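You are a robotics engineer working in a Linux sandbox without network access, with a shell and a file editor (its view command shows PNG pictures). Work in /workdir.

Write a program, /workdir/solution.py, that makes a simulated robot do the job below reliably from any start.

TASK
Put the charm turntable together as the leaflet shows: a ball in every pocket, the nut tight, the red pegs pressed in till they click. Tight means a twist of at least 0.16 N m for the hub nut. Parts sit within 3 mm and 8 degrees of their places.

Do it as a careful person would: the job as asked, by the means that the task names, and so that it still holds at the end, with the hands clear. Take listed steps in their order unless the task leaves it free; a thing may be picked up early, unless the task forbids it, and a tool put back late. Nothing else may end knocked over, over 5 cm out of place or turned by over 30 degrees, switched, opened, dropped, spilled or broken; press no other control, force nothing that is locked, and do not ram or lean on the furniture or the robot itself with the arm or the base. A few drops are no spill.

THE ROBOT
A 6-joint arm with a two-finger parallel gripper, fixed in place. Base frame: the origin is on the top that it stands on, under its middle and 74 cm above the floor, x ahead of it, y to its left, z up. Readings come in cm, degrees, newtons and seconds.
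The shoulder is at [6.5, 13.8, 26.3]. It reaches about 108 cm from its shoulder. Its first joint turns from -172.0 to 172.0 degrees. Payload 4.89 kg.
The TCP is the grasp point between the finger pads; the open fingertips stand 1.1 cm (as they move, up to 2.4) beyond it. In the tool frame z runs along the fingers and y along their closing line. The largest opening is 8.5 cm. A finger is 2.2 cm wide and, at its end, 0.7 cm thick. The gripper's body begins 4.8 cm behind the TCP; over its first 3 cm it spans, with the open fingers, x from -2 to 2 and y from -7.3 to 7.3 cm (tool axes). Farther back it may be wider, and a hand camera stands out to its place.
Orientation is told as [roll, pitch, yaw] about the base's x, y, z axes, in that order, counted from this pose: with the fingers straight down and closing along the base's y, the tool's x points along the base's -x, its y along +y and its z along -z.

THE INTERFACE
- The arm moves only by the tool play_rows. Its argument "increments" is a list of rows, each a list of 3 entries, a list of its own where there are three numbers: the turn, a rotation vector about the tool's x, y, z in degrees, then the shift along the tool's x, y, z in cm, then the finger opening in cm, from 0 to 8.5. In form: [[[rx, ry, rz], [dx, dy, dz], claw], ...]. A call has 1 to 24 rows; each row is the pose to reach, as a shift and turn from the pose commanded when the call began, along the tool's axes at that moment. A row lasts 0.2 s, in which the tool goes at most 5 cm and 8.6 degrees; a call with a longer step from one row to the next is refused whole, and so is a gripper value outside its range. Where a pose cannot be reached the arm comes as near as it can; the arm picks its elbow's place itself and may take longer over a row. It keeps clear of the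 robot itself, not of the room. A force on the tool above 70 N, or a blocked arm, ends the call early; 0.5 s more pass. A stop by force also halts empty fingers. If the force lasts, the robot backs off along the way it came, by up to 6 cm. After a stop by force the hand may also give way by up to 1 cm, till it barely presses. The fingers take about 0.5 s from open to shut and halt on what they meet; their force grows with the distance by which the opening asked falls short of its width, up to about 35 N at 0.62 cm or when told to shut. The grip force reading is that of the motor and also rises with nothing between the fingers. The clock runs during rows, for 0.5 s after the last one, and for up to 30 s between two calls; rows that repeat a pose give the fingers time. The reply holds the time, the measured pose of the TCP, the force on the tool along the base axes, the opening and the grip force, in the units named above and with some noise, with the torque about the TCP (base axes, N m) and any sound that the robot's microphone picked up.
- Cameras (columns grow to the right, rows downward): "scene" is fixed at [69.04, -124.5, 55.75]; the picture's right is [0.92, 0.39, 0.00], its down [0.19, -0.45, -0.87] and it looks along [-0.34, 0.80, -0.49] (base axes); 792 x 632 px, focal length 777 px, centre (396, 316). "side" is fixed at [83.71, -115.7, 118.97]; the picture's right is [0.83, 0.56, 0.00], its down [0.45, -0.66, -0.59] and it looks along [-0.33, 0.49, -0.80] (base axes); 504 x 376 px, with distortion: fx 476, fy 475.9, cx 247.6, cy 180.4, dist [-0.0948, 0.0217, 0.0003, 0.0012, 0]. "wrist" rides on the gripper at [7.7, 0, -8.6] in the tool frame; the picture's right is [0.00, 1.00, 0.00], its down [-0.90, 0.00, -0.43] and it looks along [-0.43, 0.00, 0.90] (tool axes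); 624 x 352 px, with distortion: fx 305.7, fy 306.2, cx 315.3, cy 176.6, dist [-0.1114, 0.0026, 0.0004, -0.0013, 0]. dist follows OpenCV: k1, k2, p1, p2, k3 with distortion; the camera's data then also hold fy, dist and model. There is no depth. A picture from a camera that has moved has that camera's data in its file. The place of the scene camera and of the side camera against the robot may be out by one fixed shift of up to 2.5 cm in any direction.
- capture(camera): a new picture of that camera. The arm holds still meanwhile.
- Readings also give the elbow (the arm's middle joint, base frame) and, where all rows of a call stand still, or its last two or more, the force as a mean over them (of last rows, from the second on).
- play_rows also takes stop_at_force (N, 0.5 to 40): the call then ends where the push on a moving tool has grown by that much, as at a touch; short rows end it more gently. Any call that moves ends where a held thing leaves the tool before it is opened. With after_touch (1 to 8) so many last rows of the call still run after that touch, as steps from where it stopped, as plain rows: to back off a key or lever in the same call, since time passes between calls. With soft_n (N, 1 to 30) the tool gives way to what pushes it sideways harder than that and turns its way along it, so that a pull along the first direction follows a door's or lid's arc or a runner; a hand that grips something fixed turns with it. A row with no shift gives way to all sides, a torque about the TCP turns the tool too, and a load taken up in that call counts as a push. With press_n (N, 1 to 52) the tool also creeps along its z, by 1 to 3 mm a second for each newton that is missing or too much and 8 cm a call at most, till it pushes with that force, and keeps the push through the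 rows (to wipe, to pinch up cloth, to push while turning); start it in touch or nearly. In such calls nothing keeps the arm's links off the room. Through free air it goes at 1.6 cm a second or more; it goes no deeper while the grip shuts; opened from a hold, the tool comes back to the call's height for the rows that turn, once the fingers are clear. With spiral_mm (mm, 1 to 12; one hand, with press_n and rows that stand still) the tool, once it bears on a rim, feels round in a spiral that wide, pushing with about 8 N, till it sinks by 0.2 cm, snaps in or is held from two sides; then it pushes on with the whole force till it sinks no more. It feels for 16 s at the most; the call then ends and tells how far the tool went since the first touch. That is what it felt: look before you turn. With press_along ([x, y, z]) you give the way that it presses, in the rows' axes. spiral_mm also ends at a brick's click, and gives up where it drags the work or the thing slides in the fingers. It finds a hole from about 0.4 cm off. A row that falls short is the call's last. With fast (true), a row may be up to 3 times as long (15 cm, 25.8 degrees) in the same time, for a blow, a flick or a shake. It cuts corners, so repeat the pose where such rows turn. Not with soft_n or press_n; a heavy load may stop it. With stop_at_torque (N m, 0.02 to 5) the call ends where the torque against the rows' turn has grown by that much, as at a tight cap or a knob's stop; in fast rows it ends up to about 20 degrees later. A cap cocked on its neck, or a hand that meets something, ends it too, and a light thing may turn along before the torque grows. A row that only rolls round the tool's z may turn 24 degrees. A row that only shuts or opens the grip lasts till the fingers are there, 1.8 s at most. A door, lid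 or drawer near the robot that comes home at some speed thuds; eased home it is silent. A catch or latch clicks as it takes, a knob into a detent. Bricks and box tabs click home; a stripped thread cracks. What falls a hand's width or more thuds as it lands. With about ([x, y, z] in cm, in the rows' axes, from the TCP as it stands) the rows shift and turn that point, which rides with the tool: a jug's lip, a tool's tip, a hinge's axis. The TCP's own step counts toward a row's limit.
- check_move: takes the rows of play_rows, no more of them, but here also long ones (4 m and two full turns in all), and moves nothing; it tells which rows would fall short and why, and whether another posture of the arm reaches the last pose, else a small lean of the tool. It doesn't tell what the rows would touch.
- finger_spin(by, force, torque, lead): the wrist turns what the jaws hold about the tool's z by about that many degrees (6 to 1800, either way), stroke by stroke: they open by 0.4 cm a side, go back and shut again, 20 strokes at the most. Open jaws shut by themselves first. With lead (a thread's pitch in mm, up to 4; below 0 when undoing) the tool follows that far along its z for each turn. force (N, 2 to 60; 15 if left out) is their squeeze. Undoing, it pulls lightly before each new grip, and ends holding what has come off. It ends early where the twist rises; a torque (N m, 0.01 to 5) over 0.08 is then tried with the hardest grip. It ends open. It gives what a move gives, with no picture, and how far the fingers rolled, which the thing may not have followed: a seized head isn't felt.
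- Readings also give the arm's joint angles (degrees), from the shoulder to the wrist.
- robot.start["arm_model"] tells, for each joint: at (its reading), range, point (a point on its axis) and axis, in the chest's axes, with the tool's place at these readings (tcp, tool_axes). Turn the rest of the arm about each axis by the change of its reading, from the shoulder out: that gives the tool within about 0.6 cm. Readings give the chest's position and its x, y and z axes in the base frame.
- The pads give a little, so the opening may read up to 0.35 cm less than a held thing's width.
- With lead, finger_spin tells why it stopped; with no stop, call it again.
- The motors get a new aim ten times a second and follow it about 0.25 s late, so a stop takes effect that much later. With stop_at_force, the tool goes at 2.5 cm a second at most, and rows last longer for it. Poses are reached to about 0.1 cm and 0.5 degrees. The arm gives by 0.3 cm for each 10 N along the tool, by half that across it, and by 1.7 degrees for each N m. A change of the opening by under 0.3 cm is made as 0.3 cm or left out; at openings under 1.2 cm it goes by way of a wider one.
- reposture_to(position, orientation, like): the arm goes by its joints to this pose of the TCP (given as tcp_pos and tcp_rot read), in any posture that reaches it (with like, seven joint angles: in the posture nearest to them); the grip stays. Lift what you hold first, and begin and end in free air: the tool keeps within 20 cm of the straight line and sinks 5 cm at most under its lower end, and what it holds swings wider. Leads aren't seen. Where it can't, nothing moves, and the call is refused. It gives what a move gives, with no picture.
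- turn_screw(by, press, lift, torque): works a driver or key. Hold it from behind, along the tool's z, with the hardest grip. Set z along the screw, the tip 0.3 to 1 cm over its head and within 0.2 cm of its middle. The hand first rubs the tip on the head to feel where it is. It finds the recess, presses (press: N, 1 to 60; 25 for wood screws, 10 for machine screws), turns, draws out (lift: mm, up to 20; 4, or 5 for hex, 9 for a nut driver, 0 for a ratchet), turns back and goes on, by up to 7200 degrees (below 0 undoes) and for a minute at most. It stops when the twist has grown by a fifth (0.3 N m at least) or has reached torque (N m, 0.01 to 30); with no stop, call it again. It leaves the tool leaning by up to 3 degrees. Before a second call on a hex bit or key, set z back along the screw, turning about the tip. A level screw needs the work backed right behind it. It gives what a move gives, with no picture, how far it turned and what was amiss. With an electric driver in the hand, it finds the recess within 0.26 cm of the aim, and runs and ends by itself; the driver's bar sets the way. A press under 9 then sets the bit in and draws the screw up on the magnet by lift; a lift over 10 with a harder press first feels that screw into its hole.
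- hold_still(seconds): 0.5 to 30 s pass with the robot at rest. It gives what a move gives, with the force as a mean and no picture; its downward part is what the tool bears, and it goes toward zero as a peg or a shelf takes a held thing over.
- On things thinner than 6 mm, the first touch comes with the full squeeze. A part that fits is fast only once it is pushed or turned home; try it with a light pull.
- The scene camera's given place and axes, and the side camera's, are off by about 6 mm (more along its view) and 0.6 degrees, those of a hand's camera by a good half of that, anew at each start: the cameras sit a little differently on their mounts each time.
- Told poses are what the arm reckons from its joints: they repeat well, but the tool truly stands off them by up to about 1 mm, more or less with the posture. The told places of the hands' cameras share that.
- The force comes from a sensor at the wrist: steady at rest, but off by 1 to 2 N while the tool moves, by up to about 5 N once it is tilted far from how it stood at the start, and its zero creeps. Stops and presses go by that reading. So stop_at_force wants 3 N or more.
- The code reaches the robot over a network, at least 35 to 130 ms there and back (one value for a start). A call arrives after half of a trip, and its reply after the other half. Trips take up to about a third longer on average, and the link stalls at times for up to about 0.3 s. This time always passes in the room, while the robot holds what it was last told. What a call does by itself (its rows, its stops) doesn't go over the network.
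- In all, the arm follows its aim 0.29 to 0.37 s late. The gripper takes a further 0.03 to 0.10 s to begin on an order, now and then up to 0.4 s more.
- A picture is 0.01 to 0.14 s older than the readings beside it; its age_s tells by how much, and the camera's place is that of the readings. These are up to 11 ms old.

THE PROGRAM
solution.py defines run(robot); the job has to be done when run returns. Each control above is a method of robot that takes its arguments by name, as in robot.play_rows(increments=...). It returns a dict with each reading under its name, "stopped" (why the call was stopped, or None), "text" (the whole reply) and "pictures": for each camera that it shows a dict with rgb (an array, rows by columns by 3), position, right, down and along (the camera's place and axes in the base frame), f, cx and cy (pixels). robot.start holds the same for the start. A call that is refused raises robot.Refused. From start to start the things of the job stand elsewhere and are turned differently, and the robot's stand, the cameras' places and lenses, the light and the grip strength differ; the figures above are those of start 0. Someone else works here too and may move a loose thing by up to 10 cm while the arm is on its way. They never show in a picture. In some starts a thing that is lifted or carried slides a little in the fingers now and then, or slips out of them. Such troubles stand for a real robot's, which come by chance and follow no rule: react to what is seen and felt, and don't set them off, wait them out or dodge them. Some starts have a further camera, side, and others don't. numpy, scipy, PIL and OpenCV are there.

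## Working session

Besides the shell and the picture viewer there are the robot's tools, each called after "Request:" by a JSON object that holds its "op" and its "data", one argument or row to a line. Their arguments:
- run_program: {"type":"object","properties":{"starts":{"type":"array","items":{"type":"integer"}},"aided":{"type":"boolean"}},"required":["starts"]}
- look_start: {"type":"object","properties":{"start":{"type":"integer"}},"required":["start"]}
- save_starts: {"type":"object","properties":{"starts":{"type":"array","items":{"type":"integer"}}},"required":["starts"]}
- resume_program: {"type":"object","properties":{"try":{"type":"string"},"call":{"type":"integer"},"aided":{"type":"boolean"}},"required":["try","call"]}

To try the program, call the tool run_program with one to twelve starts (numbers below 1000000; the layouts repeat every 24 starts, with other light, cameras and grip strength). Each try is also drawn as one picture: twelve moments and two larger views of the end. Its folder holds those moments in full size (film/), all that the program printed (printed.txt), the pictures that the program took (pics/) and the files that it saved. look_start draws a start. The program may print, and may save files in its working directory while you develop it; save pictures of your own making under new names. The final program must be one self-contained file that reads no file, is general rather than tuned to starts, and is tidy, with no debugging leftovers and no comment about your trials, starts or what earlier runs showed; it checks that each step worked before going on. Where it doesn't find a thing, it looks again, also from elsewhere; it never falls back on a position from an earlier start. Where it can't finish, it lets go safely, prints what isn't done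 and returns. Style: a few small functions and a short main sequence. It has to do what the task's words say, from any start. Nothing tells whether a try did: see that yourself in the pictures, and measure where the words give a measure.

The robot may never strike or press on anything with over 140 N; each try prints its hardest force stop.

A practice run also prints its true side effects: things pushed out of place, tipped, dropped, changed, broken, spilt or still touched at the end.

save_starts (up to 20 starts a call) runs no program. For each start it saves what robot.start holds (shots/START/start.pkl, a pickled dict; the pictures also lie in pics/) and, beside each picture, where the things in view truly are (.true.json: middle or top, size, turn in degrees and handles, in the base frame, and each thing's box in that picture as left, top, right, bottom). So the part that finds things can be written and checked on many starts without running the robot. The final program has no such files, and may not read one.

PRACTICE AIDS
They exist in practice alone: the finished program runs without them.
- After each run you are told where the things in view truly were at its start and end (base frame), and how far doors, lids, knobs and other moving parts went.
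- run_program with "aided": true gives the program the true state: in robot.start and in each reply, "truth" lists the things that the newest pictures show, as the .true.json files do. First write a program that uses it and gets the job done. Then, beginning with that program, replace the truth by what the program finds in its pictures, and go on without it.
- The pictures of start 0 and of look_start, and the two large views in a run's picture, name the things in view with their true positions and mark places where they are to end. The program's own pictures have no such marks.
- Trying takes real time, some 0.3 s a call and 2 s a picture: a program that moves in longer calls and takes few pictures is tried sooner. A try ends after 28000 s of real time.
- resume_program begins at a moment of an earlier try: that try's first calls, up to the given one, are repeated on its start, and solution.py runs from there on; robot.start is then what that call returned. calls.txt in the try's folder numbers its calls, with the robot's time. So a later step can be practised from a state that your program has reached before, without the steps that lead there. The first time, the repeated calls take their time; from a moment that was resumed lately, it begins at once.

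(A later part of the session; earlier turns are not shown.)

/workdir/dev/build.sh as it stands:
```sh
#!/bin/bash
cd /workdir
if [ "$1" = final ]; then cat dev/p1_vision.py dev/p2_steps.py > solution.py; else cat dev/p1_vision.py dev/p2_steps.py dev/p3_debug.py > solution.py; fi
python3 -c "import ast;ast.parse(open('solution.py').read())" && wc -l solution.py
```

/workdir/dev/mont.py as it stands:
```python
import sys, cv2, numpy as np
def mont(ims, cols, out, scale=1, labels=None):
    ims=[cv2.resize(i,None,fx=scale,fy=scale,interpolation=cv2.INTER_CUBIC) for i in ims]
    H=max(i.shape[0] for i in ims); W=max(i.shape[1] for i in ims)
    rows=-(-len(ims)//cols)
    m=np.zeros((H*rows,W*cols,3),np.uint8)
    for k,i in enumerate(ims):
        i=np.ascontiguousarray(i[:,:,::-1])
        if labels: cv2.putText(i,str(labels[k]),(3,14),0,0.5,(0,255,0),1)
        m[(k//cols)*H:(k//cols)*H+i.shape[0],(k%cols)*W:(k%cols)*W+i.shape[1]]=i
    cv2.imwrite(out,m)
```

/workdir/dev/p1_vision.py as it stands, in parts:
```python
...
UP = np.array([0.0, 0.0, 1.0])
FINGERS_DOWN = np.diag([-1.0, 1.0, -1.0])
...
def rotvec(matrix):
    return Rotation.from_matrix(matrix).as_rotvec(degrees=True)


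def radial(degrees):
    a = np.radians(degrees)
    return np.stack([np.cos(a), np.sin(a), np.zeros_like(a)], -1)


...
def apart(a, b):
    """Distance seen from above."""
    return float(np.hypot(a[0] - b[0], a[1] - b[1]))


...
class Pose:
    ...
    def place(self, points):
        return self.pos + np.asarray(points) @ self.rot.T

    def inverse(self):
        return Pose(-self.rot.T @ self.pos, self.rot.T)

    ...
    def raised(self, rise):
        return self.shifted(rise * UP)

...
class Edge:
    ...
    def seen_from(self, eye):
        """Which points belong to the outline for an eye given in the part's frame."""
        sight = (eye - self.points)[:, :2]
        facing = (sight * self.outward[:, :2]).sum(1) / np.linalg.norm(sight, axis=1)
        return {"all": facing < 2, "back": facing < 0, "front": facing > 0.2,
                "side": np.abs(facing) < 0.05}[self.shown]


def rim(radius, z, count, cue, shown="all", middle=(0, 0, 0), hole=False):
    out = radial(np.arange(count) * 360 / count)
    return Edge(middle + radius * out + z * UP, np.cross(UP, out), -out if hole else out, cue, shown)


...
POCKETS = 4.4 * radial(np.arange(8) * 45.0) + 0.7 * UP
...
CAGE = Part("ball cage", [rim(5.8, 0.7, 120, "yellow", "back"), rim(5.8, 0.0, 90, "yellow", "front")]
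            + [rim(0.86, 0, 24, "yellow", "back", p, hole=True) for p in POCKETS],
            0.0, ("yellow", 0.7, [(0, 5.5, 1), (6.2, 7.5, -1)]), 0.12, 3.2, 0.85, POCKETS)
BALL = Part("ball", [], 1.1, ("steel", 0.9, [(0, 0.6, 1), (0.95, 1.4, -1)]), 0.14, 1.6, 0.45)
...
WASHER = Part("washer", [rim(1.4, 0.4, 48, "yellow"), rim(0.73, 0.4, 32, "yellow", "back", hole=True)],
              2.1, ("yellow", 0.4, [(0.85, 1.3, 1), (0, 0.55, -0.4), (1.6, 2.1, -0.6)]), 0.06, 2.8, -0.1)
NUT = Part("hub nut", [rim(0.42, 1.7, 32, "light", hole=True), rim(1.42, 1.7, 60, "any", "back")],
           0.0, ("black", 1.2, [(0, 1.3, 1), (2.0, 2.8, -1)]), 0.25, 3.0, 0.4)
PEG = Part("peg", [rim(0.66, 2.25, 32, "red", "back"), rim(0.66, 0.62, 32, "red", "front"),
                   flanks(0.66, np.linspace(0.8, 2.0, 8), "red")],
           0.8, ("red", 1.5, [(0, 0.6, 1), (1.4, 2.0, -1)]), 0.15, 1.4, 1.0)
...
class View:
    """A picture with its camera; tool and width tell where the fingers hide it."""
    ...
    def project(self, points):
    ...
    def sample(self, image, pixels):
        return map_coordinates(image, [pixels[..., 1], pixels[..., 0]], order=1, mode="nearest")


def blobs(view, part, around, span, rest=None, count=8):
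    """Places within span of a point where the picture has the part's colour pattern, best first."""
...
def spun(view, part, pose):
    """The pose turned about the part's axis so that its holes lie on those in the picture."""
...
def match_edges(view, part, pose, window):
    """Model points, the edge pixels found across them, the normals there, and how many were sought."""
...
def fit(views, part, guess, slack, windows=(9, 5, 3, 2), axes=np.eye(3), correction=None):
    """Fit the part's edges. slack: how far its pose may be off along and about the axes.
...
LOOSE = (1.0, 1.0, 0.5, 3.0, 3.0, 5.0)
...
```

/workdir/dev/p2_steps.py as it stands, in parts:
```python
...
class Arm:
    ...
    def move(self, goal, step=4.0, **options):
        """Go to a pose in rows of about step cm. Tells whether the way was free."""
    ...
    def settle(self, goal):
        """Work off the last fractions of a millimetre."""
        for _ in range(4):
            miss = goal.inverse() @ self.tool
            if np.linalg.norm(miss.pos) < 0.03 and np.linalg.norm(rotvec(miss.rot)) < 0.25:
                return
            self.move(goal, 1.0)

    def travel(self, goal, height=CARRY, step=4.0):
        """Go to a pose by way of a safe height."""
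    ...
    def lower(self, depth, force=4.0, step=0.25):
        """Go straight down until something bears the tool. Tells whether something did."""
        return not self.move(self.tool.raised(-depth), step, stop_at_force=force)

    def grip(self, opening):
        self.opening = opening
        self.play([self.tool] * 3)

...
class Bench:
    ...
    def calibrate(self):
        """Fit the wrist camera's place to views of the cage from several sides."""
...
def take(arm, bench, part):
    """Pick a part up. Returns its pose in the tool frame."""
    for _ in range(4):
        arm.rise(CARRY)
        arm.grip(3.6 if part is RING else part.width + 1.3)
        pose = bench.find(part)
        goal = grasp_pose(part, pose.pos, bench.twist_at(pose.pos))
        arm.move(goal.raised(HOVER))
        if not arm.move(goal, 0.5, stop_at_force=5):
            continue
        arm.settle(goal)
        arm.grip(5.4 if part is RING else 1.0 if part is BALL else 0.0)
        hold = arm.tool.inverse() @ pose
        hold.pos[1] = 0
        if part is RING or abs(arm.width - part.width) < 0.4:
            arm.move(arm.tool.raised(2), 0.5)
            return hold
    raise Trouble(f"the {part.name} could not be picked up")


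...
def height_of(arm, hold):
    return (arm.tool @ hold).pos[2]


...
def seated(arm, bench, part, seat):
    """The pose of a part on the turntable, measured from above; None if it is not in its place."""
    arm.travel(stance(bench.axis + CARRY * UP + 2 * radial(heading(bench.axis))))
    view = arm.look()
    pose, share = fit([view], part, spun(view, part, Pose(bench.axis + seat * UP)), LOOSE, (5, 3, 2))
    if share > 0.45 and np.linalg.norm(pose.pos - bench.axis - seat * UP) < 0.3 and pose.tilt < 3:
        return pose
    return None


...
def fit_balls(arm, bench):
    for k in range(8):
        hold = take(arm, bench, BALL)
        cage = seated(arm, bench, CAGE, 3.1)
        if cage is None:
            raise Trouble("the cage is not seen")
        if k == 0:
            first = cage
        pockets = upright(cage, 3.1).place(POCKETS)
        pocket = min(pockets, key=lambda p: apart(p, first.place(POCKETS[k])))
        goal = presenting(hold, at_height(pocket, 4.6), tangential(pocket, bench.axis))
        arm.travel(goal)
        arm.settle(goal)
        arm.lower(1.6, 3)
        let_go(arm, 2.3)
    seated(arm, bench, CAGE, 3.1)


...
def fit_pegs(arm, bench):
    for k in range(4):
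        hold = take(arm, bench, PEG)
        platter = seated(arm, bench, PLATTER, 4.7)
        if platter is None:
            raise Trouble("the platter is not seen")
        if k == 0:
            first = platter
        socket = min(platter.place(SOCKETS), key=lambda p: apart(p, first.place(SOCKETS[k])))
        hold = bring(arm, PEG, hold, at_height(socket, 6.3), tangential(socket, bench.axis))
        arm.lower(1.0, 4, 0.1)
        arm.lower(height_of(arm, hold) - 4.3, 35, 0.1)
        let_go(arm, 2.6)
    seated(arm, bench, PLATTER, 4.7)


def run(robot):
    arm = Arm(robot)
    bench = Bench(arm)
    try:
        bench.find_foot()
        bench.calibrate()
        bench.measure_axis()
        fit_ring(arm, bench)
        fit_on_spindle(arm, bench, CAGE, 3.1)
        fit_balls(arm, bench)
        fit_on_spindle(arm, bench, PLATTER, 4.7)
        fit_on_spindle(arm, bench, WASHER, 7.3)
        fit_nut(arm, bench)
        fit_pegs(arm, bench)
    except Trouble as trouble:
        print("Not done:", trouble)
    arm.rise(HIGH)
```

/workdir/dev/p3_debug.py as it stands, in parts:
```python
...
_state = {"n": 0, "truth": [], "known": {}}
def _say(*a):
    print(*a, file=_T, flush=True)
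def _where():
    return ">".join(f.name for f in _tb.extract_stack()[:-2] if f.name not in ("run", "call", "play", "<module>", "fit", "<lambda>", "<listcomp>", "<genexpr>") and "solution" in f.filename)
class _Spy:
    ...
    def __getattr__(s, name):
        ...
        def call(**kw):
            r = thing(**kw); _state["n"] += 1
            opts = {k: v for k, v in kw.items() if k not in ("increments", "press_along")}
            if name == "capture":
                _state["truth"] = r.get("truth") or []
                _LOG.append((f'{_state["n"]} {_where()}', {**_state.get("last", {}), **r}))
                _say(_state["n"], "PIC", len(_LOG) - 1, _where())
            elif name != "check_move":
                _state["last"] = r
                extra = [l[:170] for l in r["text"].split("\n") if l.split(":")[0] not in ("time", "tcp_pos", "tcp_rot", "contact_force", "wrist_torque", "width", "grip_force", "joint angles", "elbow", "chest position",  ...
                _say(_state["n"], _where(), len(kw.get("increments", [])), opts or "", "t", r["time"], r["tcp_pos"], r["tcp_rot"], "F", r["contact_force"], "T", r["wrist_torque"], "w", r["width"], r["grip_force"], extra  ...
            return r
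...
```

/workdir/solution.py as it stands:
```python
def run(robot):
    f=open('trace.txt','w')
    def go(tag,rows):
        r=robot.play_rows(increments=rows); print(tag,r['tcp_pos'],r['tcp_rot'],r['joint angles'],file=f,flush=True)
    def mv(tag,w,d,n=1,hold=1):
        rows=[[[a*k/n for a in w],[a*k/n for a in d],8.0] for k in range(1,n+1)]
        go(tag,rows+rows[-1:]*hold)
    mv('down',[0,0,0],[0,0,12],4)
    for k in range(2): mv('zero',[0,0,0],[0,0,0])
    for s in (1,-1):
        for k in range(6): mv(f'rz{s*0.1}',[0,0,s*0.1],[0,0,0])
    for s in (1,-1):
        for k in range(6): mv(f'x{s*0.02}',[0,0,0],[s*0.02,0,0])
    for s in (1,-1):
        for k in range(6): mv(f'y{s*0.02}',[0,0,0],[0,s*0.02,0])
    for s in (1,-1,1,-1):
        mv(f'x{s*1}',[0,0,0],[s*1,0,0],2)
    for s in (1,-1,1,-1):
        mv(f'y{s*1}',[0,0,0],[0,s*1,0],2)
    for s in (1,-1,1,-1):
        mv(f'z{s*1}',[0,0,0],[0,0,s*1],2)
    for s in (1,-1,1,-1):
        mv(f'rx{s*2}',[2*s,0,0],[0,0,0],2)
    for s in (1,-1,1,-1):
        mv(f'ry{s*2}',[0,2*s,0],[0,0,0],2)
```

```bash
cd /workdir; cat > dev/lg.py <<'E'
import sys; sys.path.insert(0,'/workdir/dev')
import pickle, glob, types
exec(open('/workdir/dev/p1_vision.py').read()+open('/workdir/dev/p2_steps.py').read())
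from mont import mont
import re
def load(run):
    run=glob.glob(f'/workdir/runs/{int(run):03d}_*')[0]
    L=pickle.load(open(run+'/log.pkl','rb'))
    for t,d in L:
        for p in d['pictures'].values():
            if p['rgb'].ndim<3: p['rgb']=cv2.imdecode(p['rgb'],1)
    m=re.findall(r'fit calibrate.*\] \[(.*)\]',open(run+'/trace.txt').read())
    c=np.array(m[-1].split(),float) if m else np.zeros(6)
    return L,c
def tool_of(d): return Pose(np.array(d['tcp_pos']), Rotation.from_euler('xyz', d['tcp_rot'], degrees=True).as_matrix()@FINGERS_DOWN)
def view_of(d,c=np.zeros(6)): return View(d['pictures']['wrist'],c,tool_of(d),d['width'])
def true(d,name): return [t for t in d.get('truth') or [] if t['name']==name]
def crop(v,point,size,k):
    c=v.project(point); x0,y0=int(c[0])-size,int(c[1])-size
    im=cv2.copyMakeBorder(v.rgb.astype(np.uint8),400,400,400,400,0)[y0+400:y0+400+2*size,x0+400:x0+400+2*size]
    im=np.ascontiguousarray(cv2.resize(im,None,fx=k,fy=k,interpolation=cv2.INTER_CUBIC))
    return im,lambda p:tuple(np.round((p-[x0,y0]+0.5)*k-0.5).astype(int).tolist())
def overlay(v,part,pose,size=None,window=3,px=480,gain=1):
    c=pose.place(np.mean([e.points.mean(0) for e in part.edges],0) if part.edges else [0,0,0.8])
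    if size is None:
        P=v.project(pose.place(np.vstack([e.points for e in part.edges]))); size=int(np.abs(P-v.project(c)).max()*1.3+8)
    im,f=crop(v,c,size,max(1,int(px/(2*size))))
    im=np.clip(im*float(gain),0,255).astype(np.uint8)
    if part.edges:
        eye=pose.inverse().place(v.camera.pos)
        for e in part.edges:
            for p in v.project(pose.place(e.points[e.seen_from(eye)])): cv2.circle(im,f(p),1,(0,255,0),-1)
        for p in match_edges(v,part,pose,window)[1]: cv2.circle(im,f(p),1,(255,0,255),-1)
    else: cv2.circle(im,f(v.project(c)),2,(0,255,0),-1)
    return im
E
cat > /tmp/a.py <<'E'
exec(open('/workdir/dev/lg.py').read())
L,c=load(13)
v=view_of(L[58][1],c)
ims=[overlay(v,PEG,Pose(np.array([25.34,-43.13,6.26])),60,gain=2)]
ims.append(overlay(view_of(L[54][1],c),NUT,Pose(np.array([21.35,-47.08,9.8])),60,gain=2))
ims.append(overlay(view_of(L[50][1],c),WASHER,Pose(np.array([21.47,-47.02,9.82])),60))
for i in (21,23,25):
    v=view_of(L[i][1],c); T=true(L[i][1],'steel ball'); 
    B=blobs(v,BALL,v.tool.pos,13,count=12)
    print([(round(float(s),2),(p-min((t['centre'] for t in T),key=lambda q:apart(p,q)))[:2].round(2).tolist()) for s,p in B])
    ims.append(overlay(v,BALL,Pose(min(B,key=lambda b:apart(b[1],v.tool.pos))[1]),30))
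for i in (22,30,37):
    v=view_of(L[i][1],c); ims.append(crop(v,np.array([21.4,-47.1,3.8]),110,2)[0])
mont(ims,3,'/tmp/m.png')
E
python3 /tmp/a.py
```

```text
[(0.38, [-0.1, 0.03]), (0.37, [-0.02, 0.01]), (0.36, [-0.03, -0.02]), (0.34, [0.02, -0.06]), (0.34, [-0.0, -0.08]), (0.32, [-0.03, 0.04]), (0.32, [0.04, 0.0]), (0.2, [0.21, -0.42]), (0.14, [4.9, -9.51])]
[(0.36, [0.03, 0.04]), (0.34, [-0.05, 0.07]), (0.32, [0.05, 0.07]), (0.32, [-0.07, 0.01]), (0.31, [0.05, -0.08]), (0.3, [-0.14, -0.03]), (0.2, [0.13, -0.23])]
[(0.35, [0.0, 0.14]), (0.32, [0.07, -0.0]), (0.31, [0.08, 0.07]), (0.3, [-0.05, 0.07]), (0.3, [-0.05, -0.01])]
```

View /tmp/m.png

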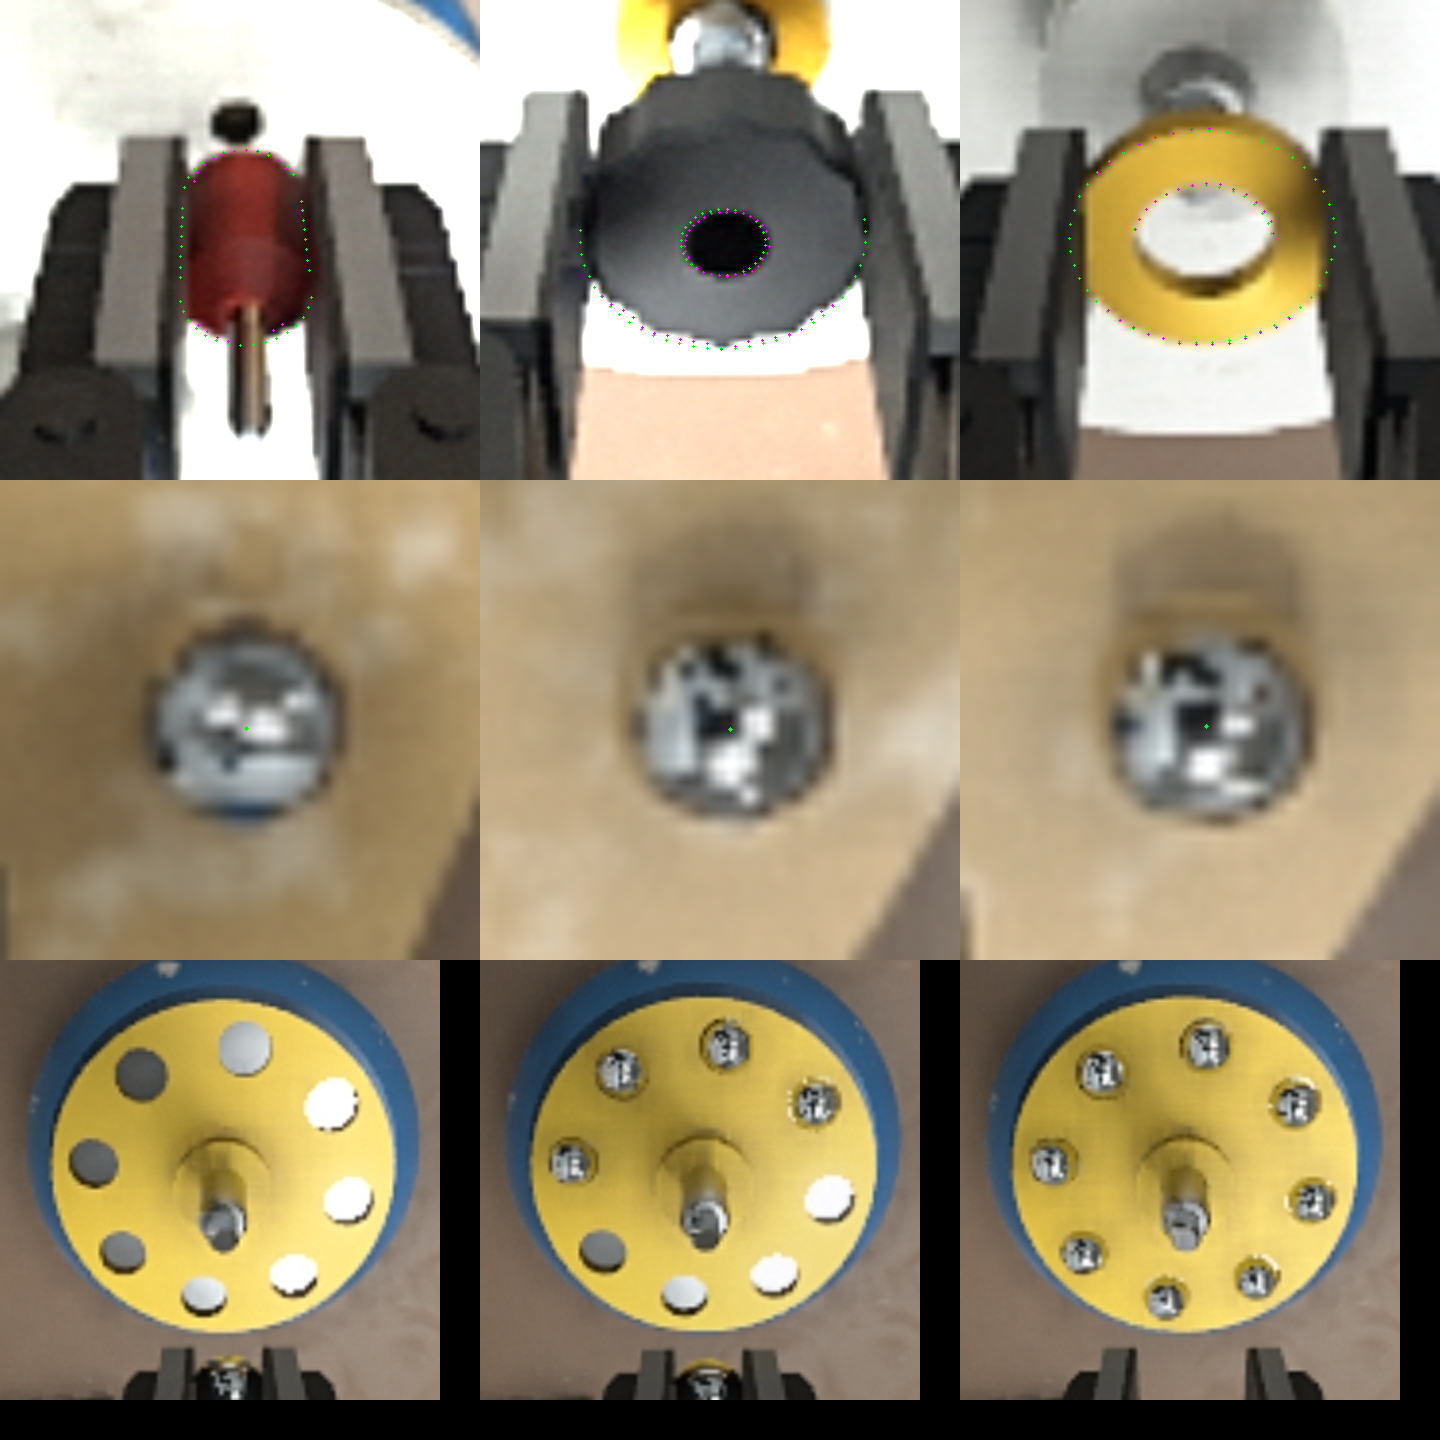

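```bash
cd /workdir; python3 - <<'E'
p='/workdir/dev/p1_vision.py'; s=open(p).read()
s=s.replace('rim(0.66, 2.25, 32, "red", "back"), rim(0.66, 0.62, 32, "red", "front")','rim(0.66, 2.25, 72, "red", "back"), rim(0.66, 0.62, 72, "red", "front")')
s+='''

def glitter(view, point):
    """How uneven the picture is at a point: high on a steel ball, low on the smooth ring."""
    disc = np.vstack([radius * radial(np.arange(0, 360, 15.0)) for radius in (0.1, 0.2, 0.3, 0.4)])
    grey = np.log(view.rgb[..., 1] + 20)
    detail = grey - cv2.GaussianBlur(grey, (0, 0), 1.5)
    return float(np.median(np.abs(view.sample(detail, view.project(point + disc)))))
'''
open(p,'w').write(s)
p='/workdir/dev/p2_steps.py'; s=open(p).read()
s=s.replace('''        for _ in range(4):
            miss = goal.inverse() @ self.tool
            if np.linalg.norm(miss.pos) < 0.03 and np.linalg.norm(rotvec(miss.rot)) < 0.25:
                return''','''        for _ in range(4):
            if apart(goal.pos, self.tool.pos) < 0.06 and np.linalg.norm(rotvec(goal.rot.T @ self.tool.rot)) < 0.7:
                return''')
s=s.replace('''        arm.settle(goal)
        arm.grip(5.4''','''        arm.grip(5.4''')
s=s.replace('''        arm.travel(goal)
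        arm.settle(goal)
''','''        arm.travel(goal)
''')
s=s.replace('''        arm.lower(1.0, 4, 0.1)
        arm.lower(height_of(arm, hold) - 4.3, 35, 0.1)
''','''        arm.lower(1.0, 4, 0.1)
        clicked = False
        for _ in range(10):
            arm.move(arm.tool.raised(-0.3), 0.1)
            clicked |= "heard" in arm.reply["text"]
            if arm.reply["contact_force"][2] > (6 if clicked else 42):
                break
        arm.move(arm.tool.raised(0.03 * arm.reply["contact_force"][2]), 0.2)
''')
s=s.replace('''pose.pos - bench.axis - seat * UP) < 0.3 and''','''pose.pos - bench.axis - seat * UP) < 0.45 and''')
open(p,'w').write(s)
p='/workdir/dev/p3_debug.py'; s=open(p).read()
s=s.replace('''                _say(_state["n"], "PIC", len(_LOG) - 1, _where())
''','''                _say(_state["n"], "PIC", len(_LOG) - 1, _where())
''')
s=s.replace("def run(robot):\n    try:","def run(robot):\n    np.set_printoptions(suppress=True)\n    try:")
open(p,'w').write(s)
E
cat > /tmp/a.py <<'E'
exec(open('/workdir/dev/lg.py').read())
L,c=load(13)
for i in (22,24,30,37):
    v=view_of(L[i][1],c); p=Pose(np.array([21.45,-47.12,3.1])); p,sh=fit([v],CAGE,spun(v,CAGE,p),LOOSE,(5,3,2))
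    print(i,sh,[round(glitter(v,q),3) for q in p.place(POCKETS)])
E
python3 /tmp/a.py; dev/build.sh
```

```text
22 0.9899497487437185 [0.001, 0.003, 0.005, 0.005, 0.006, 0.006, 0.001, 0.001]
24 0.949748743718593 [0.119, 0.003, 0.005, 0.005, 0.005, 0.003, 0.001, 0.001]
30 0.8426395939086294 [0.155, 0.092, 0.117, 0.102, 0.004, 0.003, 0.002, 0.002]
37 0.6934673366834171 [0.138, 0.08, 0.131, 0.123, 0.131, 0.128, 0.112, 0.145]
841 solution.py
```

Request:
{"op": "run_program", "data": {
  "starts": [0,1,2,4,5,6,7,11],
  "aided": true
}}

```text
start 0: the program ran to its end; ended at 76 s after 48 calls; force stops 0; side effects: none; picture: runs/015_start0/film.png
truly, at the start (base frame, cm): turntable foot middle [26.9, -49.5, 4.6], turned 98.0 degrees; race ring middle [21.3, -68.1, 1.2], turned 104.0 degrees; ball cage middle [39.8, -67.8, 0.8], turned 88.0 degrees; steel ball middle [45.5, -39.7, 1.9], turned 94.0 degrees; steel ball middle [45.2, -35.5, 1.9], turned 94.0 degrees; steel ball middle [44.9, -31.3, 1.9], turned 94.0 degrees; steel ball middle [44.6, -27.1, 1.9], turned 94.0 degrees; steel ball middle [41.4, -40.0, 1.9], turned 94.0 degrees; steel ball middle [41.0, -35.8, 1.9], turned 94.0 degrees; steel ball middle [40.7, -31.6, 1.9], turned 94.0 degrees; steel ball middle [40.4, -27.4, 1.9], turned 94.0 degrees; turntable platter middle [21.8, -28.1, 1.3], turned 104.0 degrees; brass washer middle [21.9, -80.1, 2.3], turned 90.0 degrees; hub nut middle [40.4, -56.9, 0.9], turned 62.0 degrees; charm peg middle [43.4, -80.2, 2.9], turned 90.0 degrees; charm peg middle [38.4, -80.2, 2.9], turned 90.0 degrees
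truly, at the end (base frame, cm): turntable foot middle [26.9, -49.5, 4.6], turned 98.0 degrees; race ring middle [21.3, -68.0, 1.2], turned 104.0 degrees; ball cage middle [39.8, -67.8, 0.8], turned 88.0 degrees; steel ball middle [45.5, -39.7, 1.9], turned 94.0 degrees; steel ball middle [45.2, -35.5, 1.9], turned 94.0 degrees; steel ball middle [44.9, -31.3, 1.9], turned 94.0 degrees; steel ball middle [44.6, -27.1, 1.9], turned 94.0 degrees; steel ball middle [41.4, -40.0, 1.9], turned 94.0 degrees; steel ball middle [41.0, -35.8, 1.9], turned 94.0 degrees; steel ball middle [40.7, -31.6, 1.9], turned 94.0 degrees; steel ball middle [40.4, -27.4, 1.9], turned 94.0 degrees; turntable platter middle [21.8, -28.1, 1.3], turned 104.0 degrees; brass washer middle [21.9, -80.1, 2.3], turned 90.0 degrees; hub nut middle [40.4, -56.9, 0.9], turned 62.0 degrees; charm peg middle [43.4, -80.2, 2.9], turned 90.0 degrees; charm peg middle [38.4, -80.2, 2.9], turned 90.0 degrees
Not done: the race ring is not seen in the fingers

start 1: the program ran to its end; ended at 71 s after 47 calls; force stops 0; side effects: none; picture: runs/015_start1/film.png
truly, at the start (base frame, cm): turntable foot middle [27.1, -46.7, 4.6], turned 75.0 degrees; race ring middle [21.4, -68.1, 1.2], turned 103.0 degrees; ball cage middle [41.1, -67.8, 0.8], turned 100.0 degrees; steel ball middle [39.5, -29.6, 1.9], turned 63.0 degrees; steel ball middle [41.5, -25.8, 1.9], turned 63.0 degrees; steel ball middle [43.4, -22.1, 1.9], turned 63.0 degrees; steel ball middle [45.3, -18.4, 1.9], turned 63.0 degrees; steel ball middle [35.8, -27.6, 1.9], turned 63.0 degrees; steel ball middle [37.7, -23.9, 1.9], turned 63.0 degrees; steel ball middle [39.6, -20.2, 1.9], turned 63.0 degrees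; steel ball middle [41.6, -16.4, 1.9], turned 63.0 degrees; turntable platter middle [19.2, -26.5, 1.3], turned 86.0 degrees; brass washer middle [14.4, -86.0, 2.3], turned 104.0 degrees; hub nut middle [40.6, -53.5, 0.9], turned 105.0 degrees; charm peg middle [35.3, -80.8, 2.9], turned 104.0 degrees; charm peg middle [30.4, -82.0, 2.9], turned 104.0 degrees
truly, at the end (base frame, cm): turntable foot middle [27.1, -46.7, 4.6], turned 75.0 degrees; race ring middle [21.4, -68.0, 1.2], turned 103.0 degrees; ball cage middle [41.1, -67.8, 0.8], turned 100.0 degrees; steel ball middle [39.5, -29.6, 1.9], turned 63.0 degrees; steel ball middle [41.5, -25.8, 1.9], turned 63.0 degrees; steel ball middle [43.4, -22.1, 1.9], turned 63.0 degrees; steel ball middle [45.3, -18.4, 1.9], turned 63.0 degrees; steel ball middle [35.8, -27.6, 1.9], turned 63.0 degrees; steel ball middle [37.7, -23.9, 1.9], turned 63.0 degrees; steel ball middle [39.6, -20.2, 1.9], turned 63.0 degrees; steel ball middle [41.6, -16.4, 1.9], turned 63.0 degrees; turntable platter middle [19.2, -26.5, 1.3], turned 86.0 degrees; brass washer middle [14.4, -86.0, 2.3], turned 104.0 degrees; hub nut middle [40.6, -53.5, 0.9], turned 105.0 degrees; charm peg middle [35.3, -80.8, 2.9], turned 104.0 degrees; charm peg middle [30.4, -82.0, 2.9], turned 104.0 degrees
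Not done: the race ring is not seen in the fingers

start 2: the program ran to its end; ended at 125 s after 79 calls; force stops 0; side effects: none; picture: runs/015_start2/film.png
truly, at the start (base frame, cm): turntable foot middle [22.5, -45.4, 4.6], turned 85.0 degrees; race ring middle [13.5, -63.5, 1.2], turned 118.0 degrees; ball cage middle [33.2, -67.9, 0.8], turned 68.0 degrees; steel ball middle [41.7, -32.0, 1.9], turned 71.0 degrees; steel ball middle [43.0, -28.0, 1.9], turned 71.0 degrees; steel ball middle [44.4, -24.0, 1.9], turned 71.0 degrees; steel ball middle [45.7, -20.1, 1.9], turned 71.0 degrees; steel ball middle [37.7, -30.7, 1.9], turned 71.0 degrees; steel ball middle [39.1, -26.7, 1.9], turned 71.0 degrees; steel ball middle [40.4, -22.7, 1.9], turned 71.0 degrees; steel ball middle [41.7, -18.7, 1.9], turned 71.0 degrees; turntable platter middle [14.2, -27.0, 1.3], turned 92.0 degrees; brass washer middle [24.3, -80.6, 2.3], turned 83.0 degrees; hub nut middle [44.0, -49.2, 0.9], turned 89.0 degrees; charm peg middle [45.6, -83.4, 2.9], turned 83.0 degrees; charm peg middle [40.7, -82.7, 2.9], turned 83.0 degrees
truly, at the end (base frame, cm): turntable foot middle [22.5, -45.4, 4.6], turned 85.0 degrees; race ring middle [22.5, -45.5, 2.9], turned 127.0 degrees; ball cage middle [22.6, -45.4, 3.9], turned 62.0 degrees; steel ball middle [41.7, -32.0, 1.9], turned 71.0 degrees; steel ball middle [43.0, -28.0, 1.9], turned 71.0 degrees; steel ball middle [44.4, -24.0, 1.9], turned 71.0 degrees; steel ball middle [45.7, -20.1, 1.9], turned 71.0 degrees; steel ball middle [37.7, -30.7, 1.9], turned 71.0 degrees; steel ball middle [39.1, -26.7, 1.9], turned 71.0 degrees; steel ball middle [40.4, -22.7, 1.9], turned 71.0 degrees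; steel ball middle [41.7, -18.7, 1.9], turned 71.0 degrees; turntable platter middle [14.2, -27.0, 1.3], turned 92.0 degrees; brass washer middle [24.3, -80.6, 2.3], turned 83.0 degrees; hub nut middle [44.0, -49.2, 0.9], turned 89.0 degrees; charm peg middle [45.6, -83.4, 2.9], turned 83.0 degrees; charm peg middle [40.7, -82.7, 2.9], turned 83.0 degrees
Not done: the arm did not get through

start 4: the program ran to its end; ended at 72 s after 47 calls; force stops 0; side effects: none; picture: runs/015_start4/film.png
truly, at the start (base frame, cm): turntable foot middle [27.5, -48.0, 4.6], turned 88.0 degrees; race ring middle [17.4, -65.1, 1.2], turned 80.0 degrees; ball cage middle [38.7, -64.7, 0.8], turned 91.0 degrees; steel ball middle [46.0, -31.0, 1.9], turned 107.0 degrees; steel ball middle [44.8, -27.0, 1.9], turned 107.0 degrees; steel ball middle [43.6, -22.9, 1.9], turned 107.0 degrees; steel ball middle [42.4, -18.9, 1.9], turned 107.0 degrees; steel ball middle [42.0, -32.2, 1.9], turned 107.0 degrees; steel ball middle [40.8, -28.2, 1.9], turned 107.0 degrees; steel ball middle [39.6, -24.1, 1.9], turned 107.0 degrees; steel ball middle [38.4, -20.1, 1.9], turned 107.0 degrees; turntable platter middle [21.8, -27.4, 1.3], turned 64.0 degrees; brass washer middle [15.0, -82.5, 2.3], turned 102.0 degrees; hub nut middle [42.0, -43.3, 0.9], turned 54.0 degrees; charm peg middle [36.0, -78.1, 2.9], turned 102.0 degrees; charm peg middle [31.1, -79.1, 2.9], turned 102.0 degrees
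truly, at the end (base frame, cm): turntable foot middle [27.5, -48.0, 4.6], turned 88.0 degrees; race ring middle [17.4, -65.0, 1.2], turned 80.0 degrees; ball cage middle [38.7, -64.7, 0.8], turned 91.0 degrees; steel ball middle [46.0, -31.0, 1.9], turned 107.0 degrees; steel ball middle [44.8, -27.0, 1.9], turned 107.0 degrees; steel ball middle [43.6, -22.9, 1.9], turned 107.0 degrees; steel ball middle [42.4, -18.9, 1.9], turned 107.0 degrees; steel ball middle [42.0, -32.2, 1.9], turned 107.0 degrees; steel ball middle [40.8, -28.2, 1.9], turned 107.0 degrees; steel ball middle [39.6, -24.1, 1.9], turned 107.0 degrees; steel ball middle [38.4, -20.1, 1.9], turned 107.0 degrees; turntable platter middle [21.8, -27.4, 1.3], turned 64.0 degrees; brass washer middle [15.0, -82.5, 2.3], turned 102.0 degrees; hub nut middle [42.0, -43.3, 0.9], turned 54.0 degrees; charm peg middle [36.0, -78.1, 2.9], turned 102.0 degrees; charm peg middle [31.1, -79.1, 2.9], turned 102.0 degrees
Not done: the race ring is not seen in the fingers

start 5: the program ran to its end; ended at 140 s after 87 calls; force stops 0; side effects: none; picture: runs/015_start5/film.png
truly, at the start (base frame, cm): turntable foot middle [23.3, -49.2, 4.6], turned 99.0 degrees; race ring middle [19.6, -66.6, 1.2], turned 77.0 degrees; ball cage middle [42.3, -65.0, 0.8], turned 87.0 degrees; steel ball middle [39.4, -28.3, 1.9], turned 97.0 degrees; steel ball middle [38.9, -24.2, 1.9], turned 97.0 degrees; steel ball middle [38.4, -20.0, 1.9], turned 97.0 degrees; steel ball middle [37.9, -15.8, 1.9], turned 97.0 degrees; steel ball middle [35.3, -28.8, 1.9], turned 97.0 degrees; steel ball middle [34.7, -24.7, 1.9], turned 97.0 degrees; steel ball middle [34.2, -20.5, 1.9], turned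 97.0 degrees; steel ball middle [33.7, -16.3, 1.9], turned 97.0 degrees; turntable platter middle [20.8, -29.9, 1.3], turned 84.0 degrees; brass washer middle [24.3, -83.1, 2.3], turned 96.0 degrees; hub nut middle [37.9, -35.7, 0.9], turned 125.0 degrees; charm peg middle [45.7, -80.9, 2.9], turned 96.0 degrees; charm peg middle [40.7, -81.4, 2.9], turned 96.0 degrees
truly, at the end (base frame, cm): turntable foot middle [23.3, -49.2, 4.6], turned 99.0 degrees; race ring middle [23.3, -49.3, 2.9], turned -79.0 degrees; ball cage middle [23.3, -49.1, 3.9], turned 73.0 degrees; steel ball middle [39.4, -28.3, 1.9], turned 97.0 degrees; steel ball middle [38.9, -24.2, 1.9], turned 97.0 degrees; steel ball middle [38.4, -20.0, 1.9], turned 97.0 degrees; steel ball middle [37.9, -15.8, 1.9], turned 97.0 degrees; steel ball middle [35.3, -28.8, 1.9], turned 97.0 degrees; steel ball middle [34.7, -24.7, 1.9], turned 97.0 degrees; steel ball middle [34.2, -20.5, 1.9], turned 97.0 degrees; steel ball middle [33.7, -16.3, 1.9], turned 97.0 degrees; turntable platter middle [20.8, -29.9, 1.3], turned 84.0 degrees; brass washer middle [24.3, -83.1, 2.3], turned 96.0 degrees; hub nut middle [37.9, -35.7, 0.9], turned 125.0 degrees; charm peg middle [45.7, -80.9, 2.9], turned 96.0 degrees; charm peg middle [40.7, -81.4, 2.9], turned 96.0 degrees
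Not done: the arm did not get through

start 6: the program ran to its end; ended at 399 s after 254 calls; force stops 0; side effects: none; picture: runs/015_start6/film.png
truly, at the start (base frame, cm): turntable foot middle [24.7, -48.8, 4.6], turned 105.0 degrees; race ring middle [13.9, -67.4, 1.2], turned 101.0 degrees; ball cage middle [35.4, -67.3, 0.8], turned 95.0 degrees; steel ball middle [45.0, -39.0, 1.9], turned 97.0 degrees; steel ball middle [44.5, -34.8, 1.9], turned 97.0 degrees; steel ball middle [44.0, -30.7, 1.9], turned 97.0 degrees; steel ball middle [43.5, -26.5, 1.9], turned 97.0 degrees; steel ball middle [40.8, -39.5, 1.9], turned 97.0 degrees; steel ball middle [40.3, -35.3, 1.9], turned 97.0 degrees; steel ball middle [39.8, -31.1, 1.9], turned 97.0 degrees; steel ball middle [39.3, -27.0, 1.9], turned 97.0 degrees; turntable platter middle [26.0, -24.3, 1.3], turned 90.0 degrees; brass washer middle [24.8, -80.7, 2.3], turned 81.0 degrees; hub nut middle [38.5, -47.1, 0.9], turned 83.0 degrees; charm peg middle [46.0, -84.1, 2.9], turned 81.0 degrees; charm peg middle [41.1, -83.3, 2.9], turned 81.0 degrees
truly, at the end (base frame, cm): turntable foot middle [24.7, -48.8, 4.6], turned 105.0 degrees; race ring middle [24.7, -48.9, 2.9], turned 112.0 degrees; ball cage middle [24.7, -48.8, 3.9], turned 89.0 degrees; steel ball middle [27.8, -52.0, 3.9], turned 84.0 degrees; steel ball middle [24.6, -53.2, 3.9], turned 69.0 degrees; steel ball middle [21.5, -51.8, 3.9], turned 41.0 degrees; steel ball middle [27.9, -45.8, 3.9], turned 50.0 degrees; steel ball middle [24.8, -44.4, 3.9], turned 75.0 degrees; steel ball middle [21.7, -45.6, 3.9], turned 84.0 degrees; turntable platter middle [24.7, -48.8, 6.0], turned 81.0 degrees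; brass washer middle [24.8, -80.7, 2.3], turned 81.0 degrees; hub nut middle [38.5, -47.1, 0.9], turned 83.0 degrees; charm peg middle [46.0, -84.1, 2.9], turned 81.0 degrees; charm peg middle [41.1, -83.3, 2.9], turned 81.0 degrees; charm peg middle [36.1, -82.5, 2.9], turned 81.0 degrees; charm peg middle [31.2, -81.7, 2.9], turned 81.0 degrees
Not done: the arm did not get through

start 7: the program ran to its end; ended at 81 s after 47 calls; force stops 0; side effects: none; picture: runs/015_start7/film.png
truly, at the start (base frame, cm): turntable foot middle [28.2, -49.1, 4.6], turned 85.0 degrees; race ring middle [22.6, -66.2, 1.2], turned 93.0 degrees; ball cage middle [36.6, -68.3, 0.8], turned 94.0 degrees; steel ball middle [45.1, -32.7, 1.9], turned 115.0 degrees; steel ball middle [43.3, -28.9, 1.9], turned 115.0 degrees; steel ball middle [41.6, -25.1, 1.9], turned 115.0 degrees; steel ball middle [39.8, -21.2, 1.9], turned 115.0 degrees; steel ball middle [41.2, -34.5, 1.9], turned 115.0 degrees; steel ball middle [39.5, -30.6, 1.9], turned 115.0 degrees; steel ball middle [37.7, -26.8, 1.9], turned 115.0 degrees; steel ball middle [36.0, -23.0, 1.9], turned 115.0 degrees; turntable platter middle [20.9, -29.2, 1.3], turned 78.0 degrees; brass washer middle [11.7, -84.9, 2.3], turned 104.0 degrees; hub nut middle [40.1, -56.4, 0.9], turned 76.0 degrees; charm peg middle [32.6, -79.9, 2.9], turned 104.0 degrees; charm peg middle [27.7, -81.1, 2.9], turned 104.0 degrees
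truly, at the end (base frame, cm): turntable foot middle [28.2, -49.1, 4.6], turned 85.0 degrees; race ring middle [22.6, -66.3, 1.2], turned 94.0 degrees; ball cage middle [36.6, -68.3, 0.8], turned 94.0 degrees; steel ball middle [45.1, -32.7, 1.9], turned 115.0 degrees; steel ball middle [43.3, -28.9, 1.9], turned 115.0 degrees; steel ball middle [41.6, -25.1, 1.9], turned 115.0 degrees; steel ball middle [39.8, -21.2, 1.9], turned 115.0 degrees; steel ball middle [41.2, -34.5, 1.9], turned 115.0 degrees; steel ball middle [39.5, -30.6, 1.9], turned 115.0 degrees; steel ball middle [37.7, -26.8, 1.9], turned 115.0 degrees; steel ball middle [36.0, -23.0, 1.9], turned 115.0 degrees; turntable platter middle [20.9, -29.2, 1.3], turned 78.0 degrees; brass washer middle [11.7, -84.9, 2.3], turned 104.0 degrees; hub nut middle [40.1, -56.4, 0.9], turned 76.0 degrees; charm peg middle [32.6, -79.9, 2.9], turned 104.0 degrees; charm peg middle [27.7, -81.1, 2.9], turned 104.0 degrees
Not done: the race ring is not seen in the fingers

start 11: the program ran to its end; ended at 71 s after 46 calls; force stops 0; side effects: none; picture: runs/015_start11/film.png
truly, at the start (base frame, cm): turntable foot middle [28.3, 40.9, 4.6], turned -136.0 degrees; race ring middle [48.9, 45.2, 1.2], turned -142.0 degrees; ball cage middle [32.5, 58.9, 0.8], turned -136.0 degrees; steel ball middle [7.8, 40.9, 1.9], turned -112.0 degrees; steel ball middle [6.3, 37.0, 1.9], turned -112.0 degrees; steel ball middle [4.7, 33.1, 1.9], turned -112.0 degrees; steel ball middle [3.2, 29.2, 1.9], turned -112.0 degrees; steel ball middle [11.7, 39.3, 1.9], turned -112.0 degrees; steel ball middle [10.2, 35.4, 1.9], turned -112.0 degrees; steel ball middle [8.6, 31.5, 1.9], turned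 -112.0 degrees; steel ball middle [7.1, 27.6, 1.9], turned -112.0 degrees; turntable platter middle [17.5, 16.2, 1.3], turned -126.0 degrees; brass washer middle [51.3, 58.6, 2.3], turned -162.0 degrees; hub nut middle [23.4, 52.0, 0.9], turned -113.0 degrees; charm peg middle [44.8, 79.1, 2.9], turned -162.0 degrees; charm peg middle [46.3, 74.3, 2.9], turned -162.0 degrees
truly, at the end (base frame, cm): turntable foot middle [28.3, 40.9, 4.6], turned -136.0 degrees; race ring middle [48.8, 45.1, 1.2], turned -142.0 degrees; ball cage middle [32.5, 58.9, 0.8], turned -136.0 degrees; steel ball middle [7.8, 40.9, 1.9], turned -112.0 degrees; steel ball middle [6.3, 37.0, 1.9], turned -112.0 degrees; steel ball middle [4.7, 33.1, 1.9], turned -112.0 degrees; steel ball middle [3.2, 29.2, 1.9], turned -112.0 degrees; steel ball middle [11.7, 39.3, 1.9], turned -112.0 degrees; steel ball middle [10.2, 35.4, 1.9], turned -112.0 degrees; steel ball middle [8.6, 31.5, 1.9], turned -112.0 degrees; steel ball middle [7.1, 27.6, 1.9], turned -112.0 degrees; turntable platter middle [17.5, 16.2, 1.3], turned -126.0 degrees; brass washer middle [51.3, 58.6, 2.3], turned -162.0 degrees; hub nut middle [23.4, 52.0, 0.9], turned -113.0 degrees; charm peg middle [44.8, 79.1, 2.9], turned -162.0 degrees; charm peg middle [46.3, 74.3, 2.9], turned -162.0 degrees
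Not done: the race ring is not seen in the fingers
```

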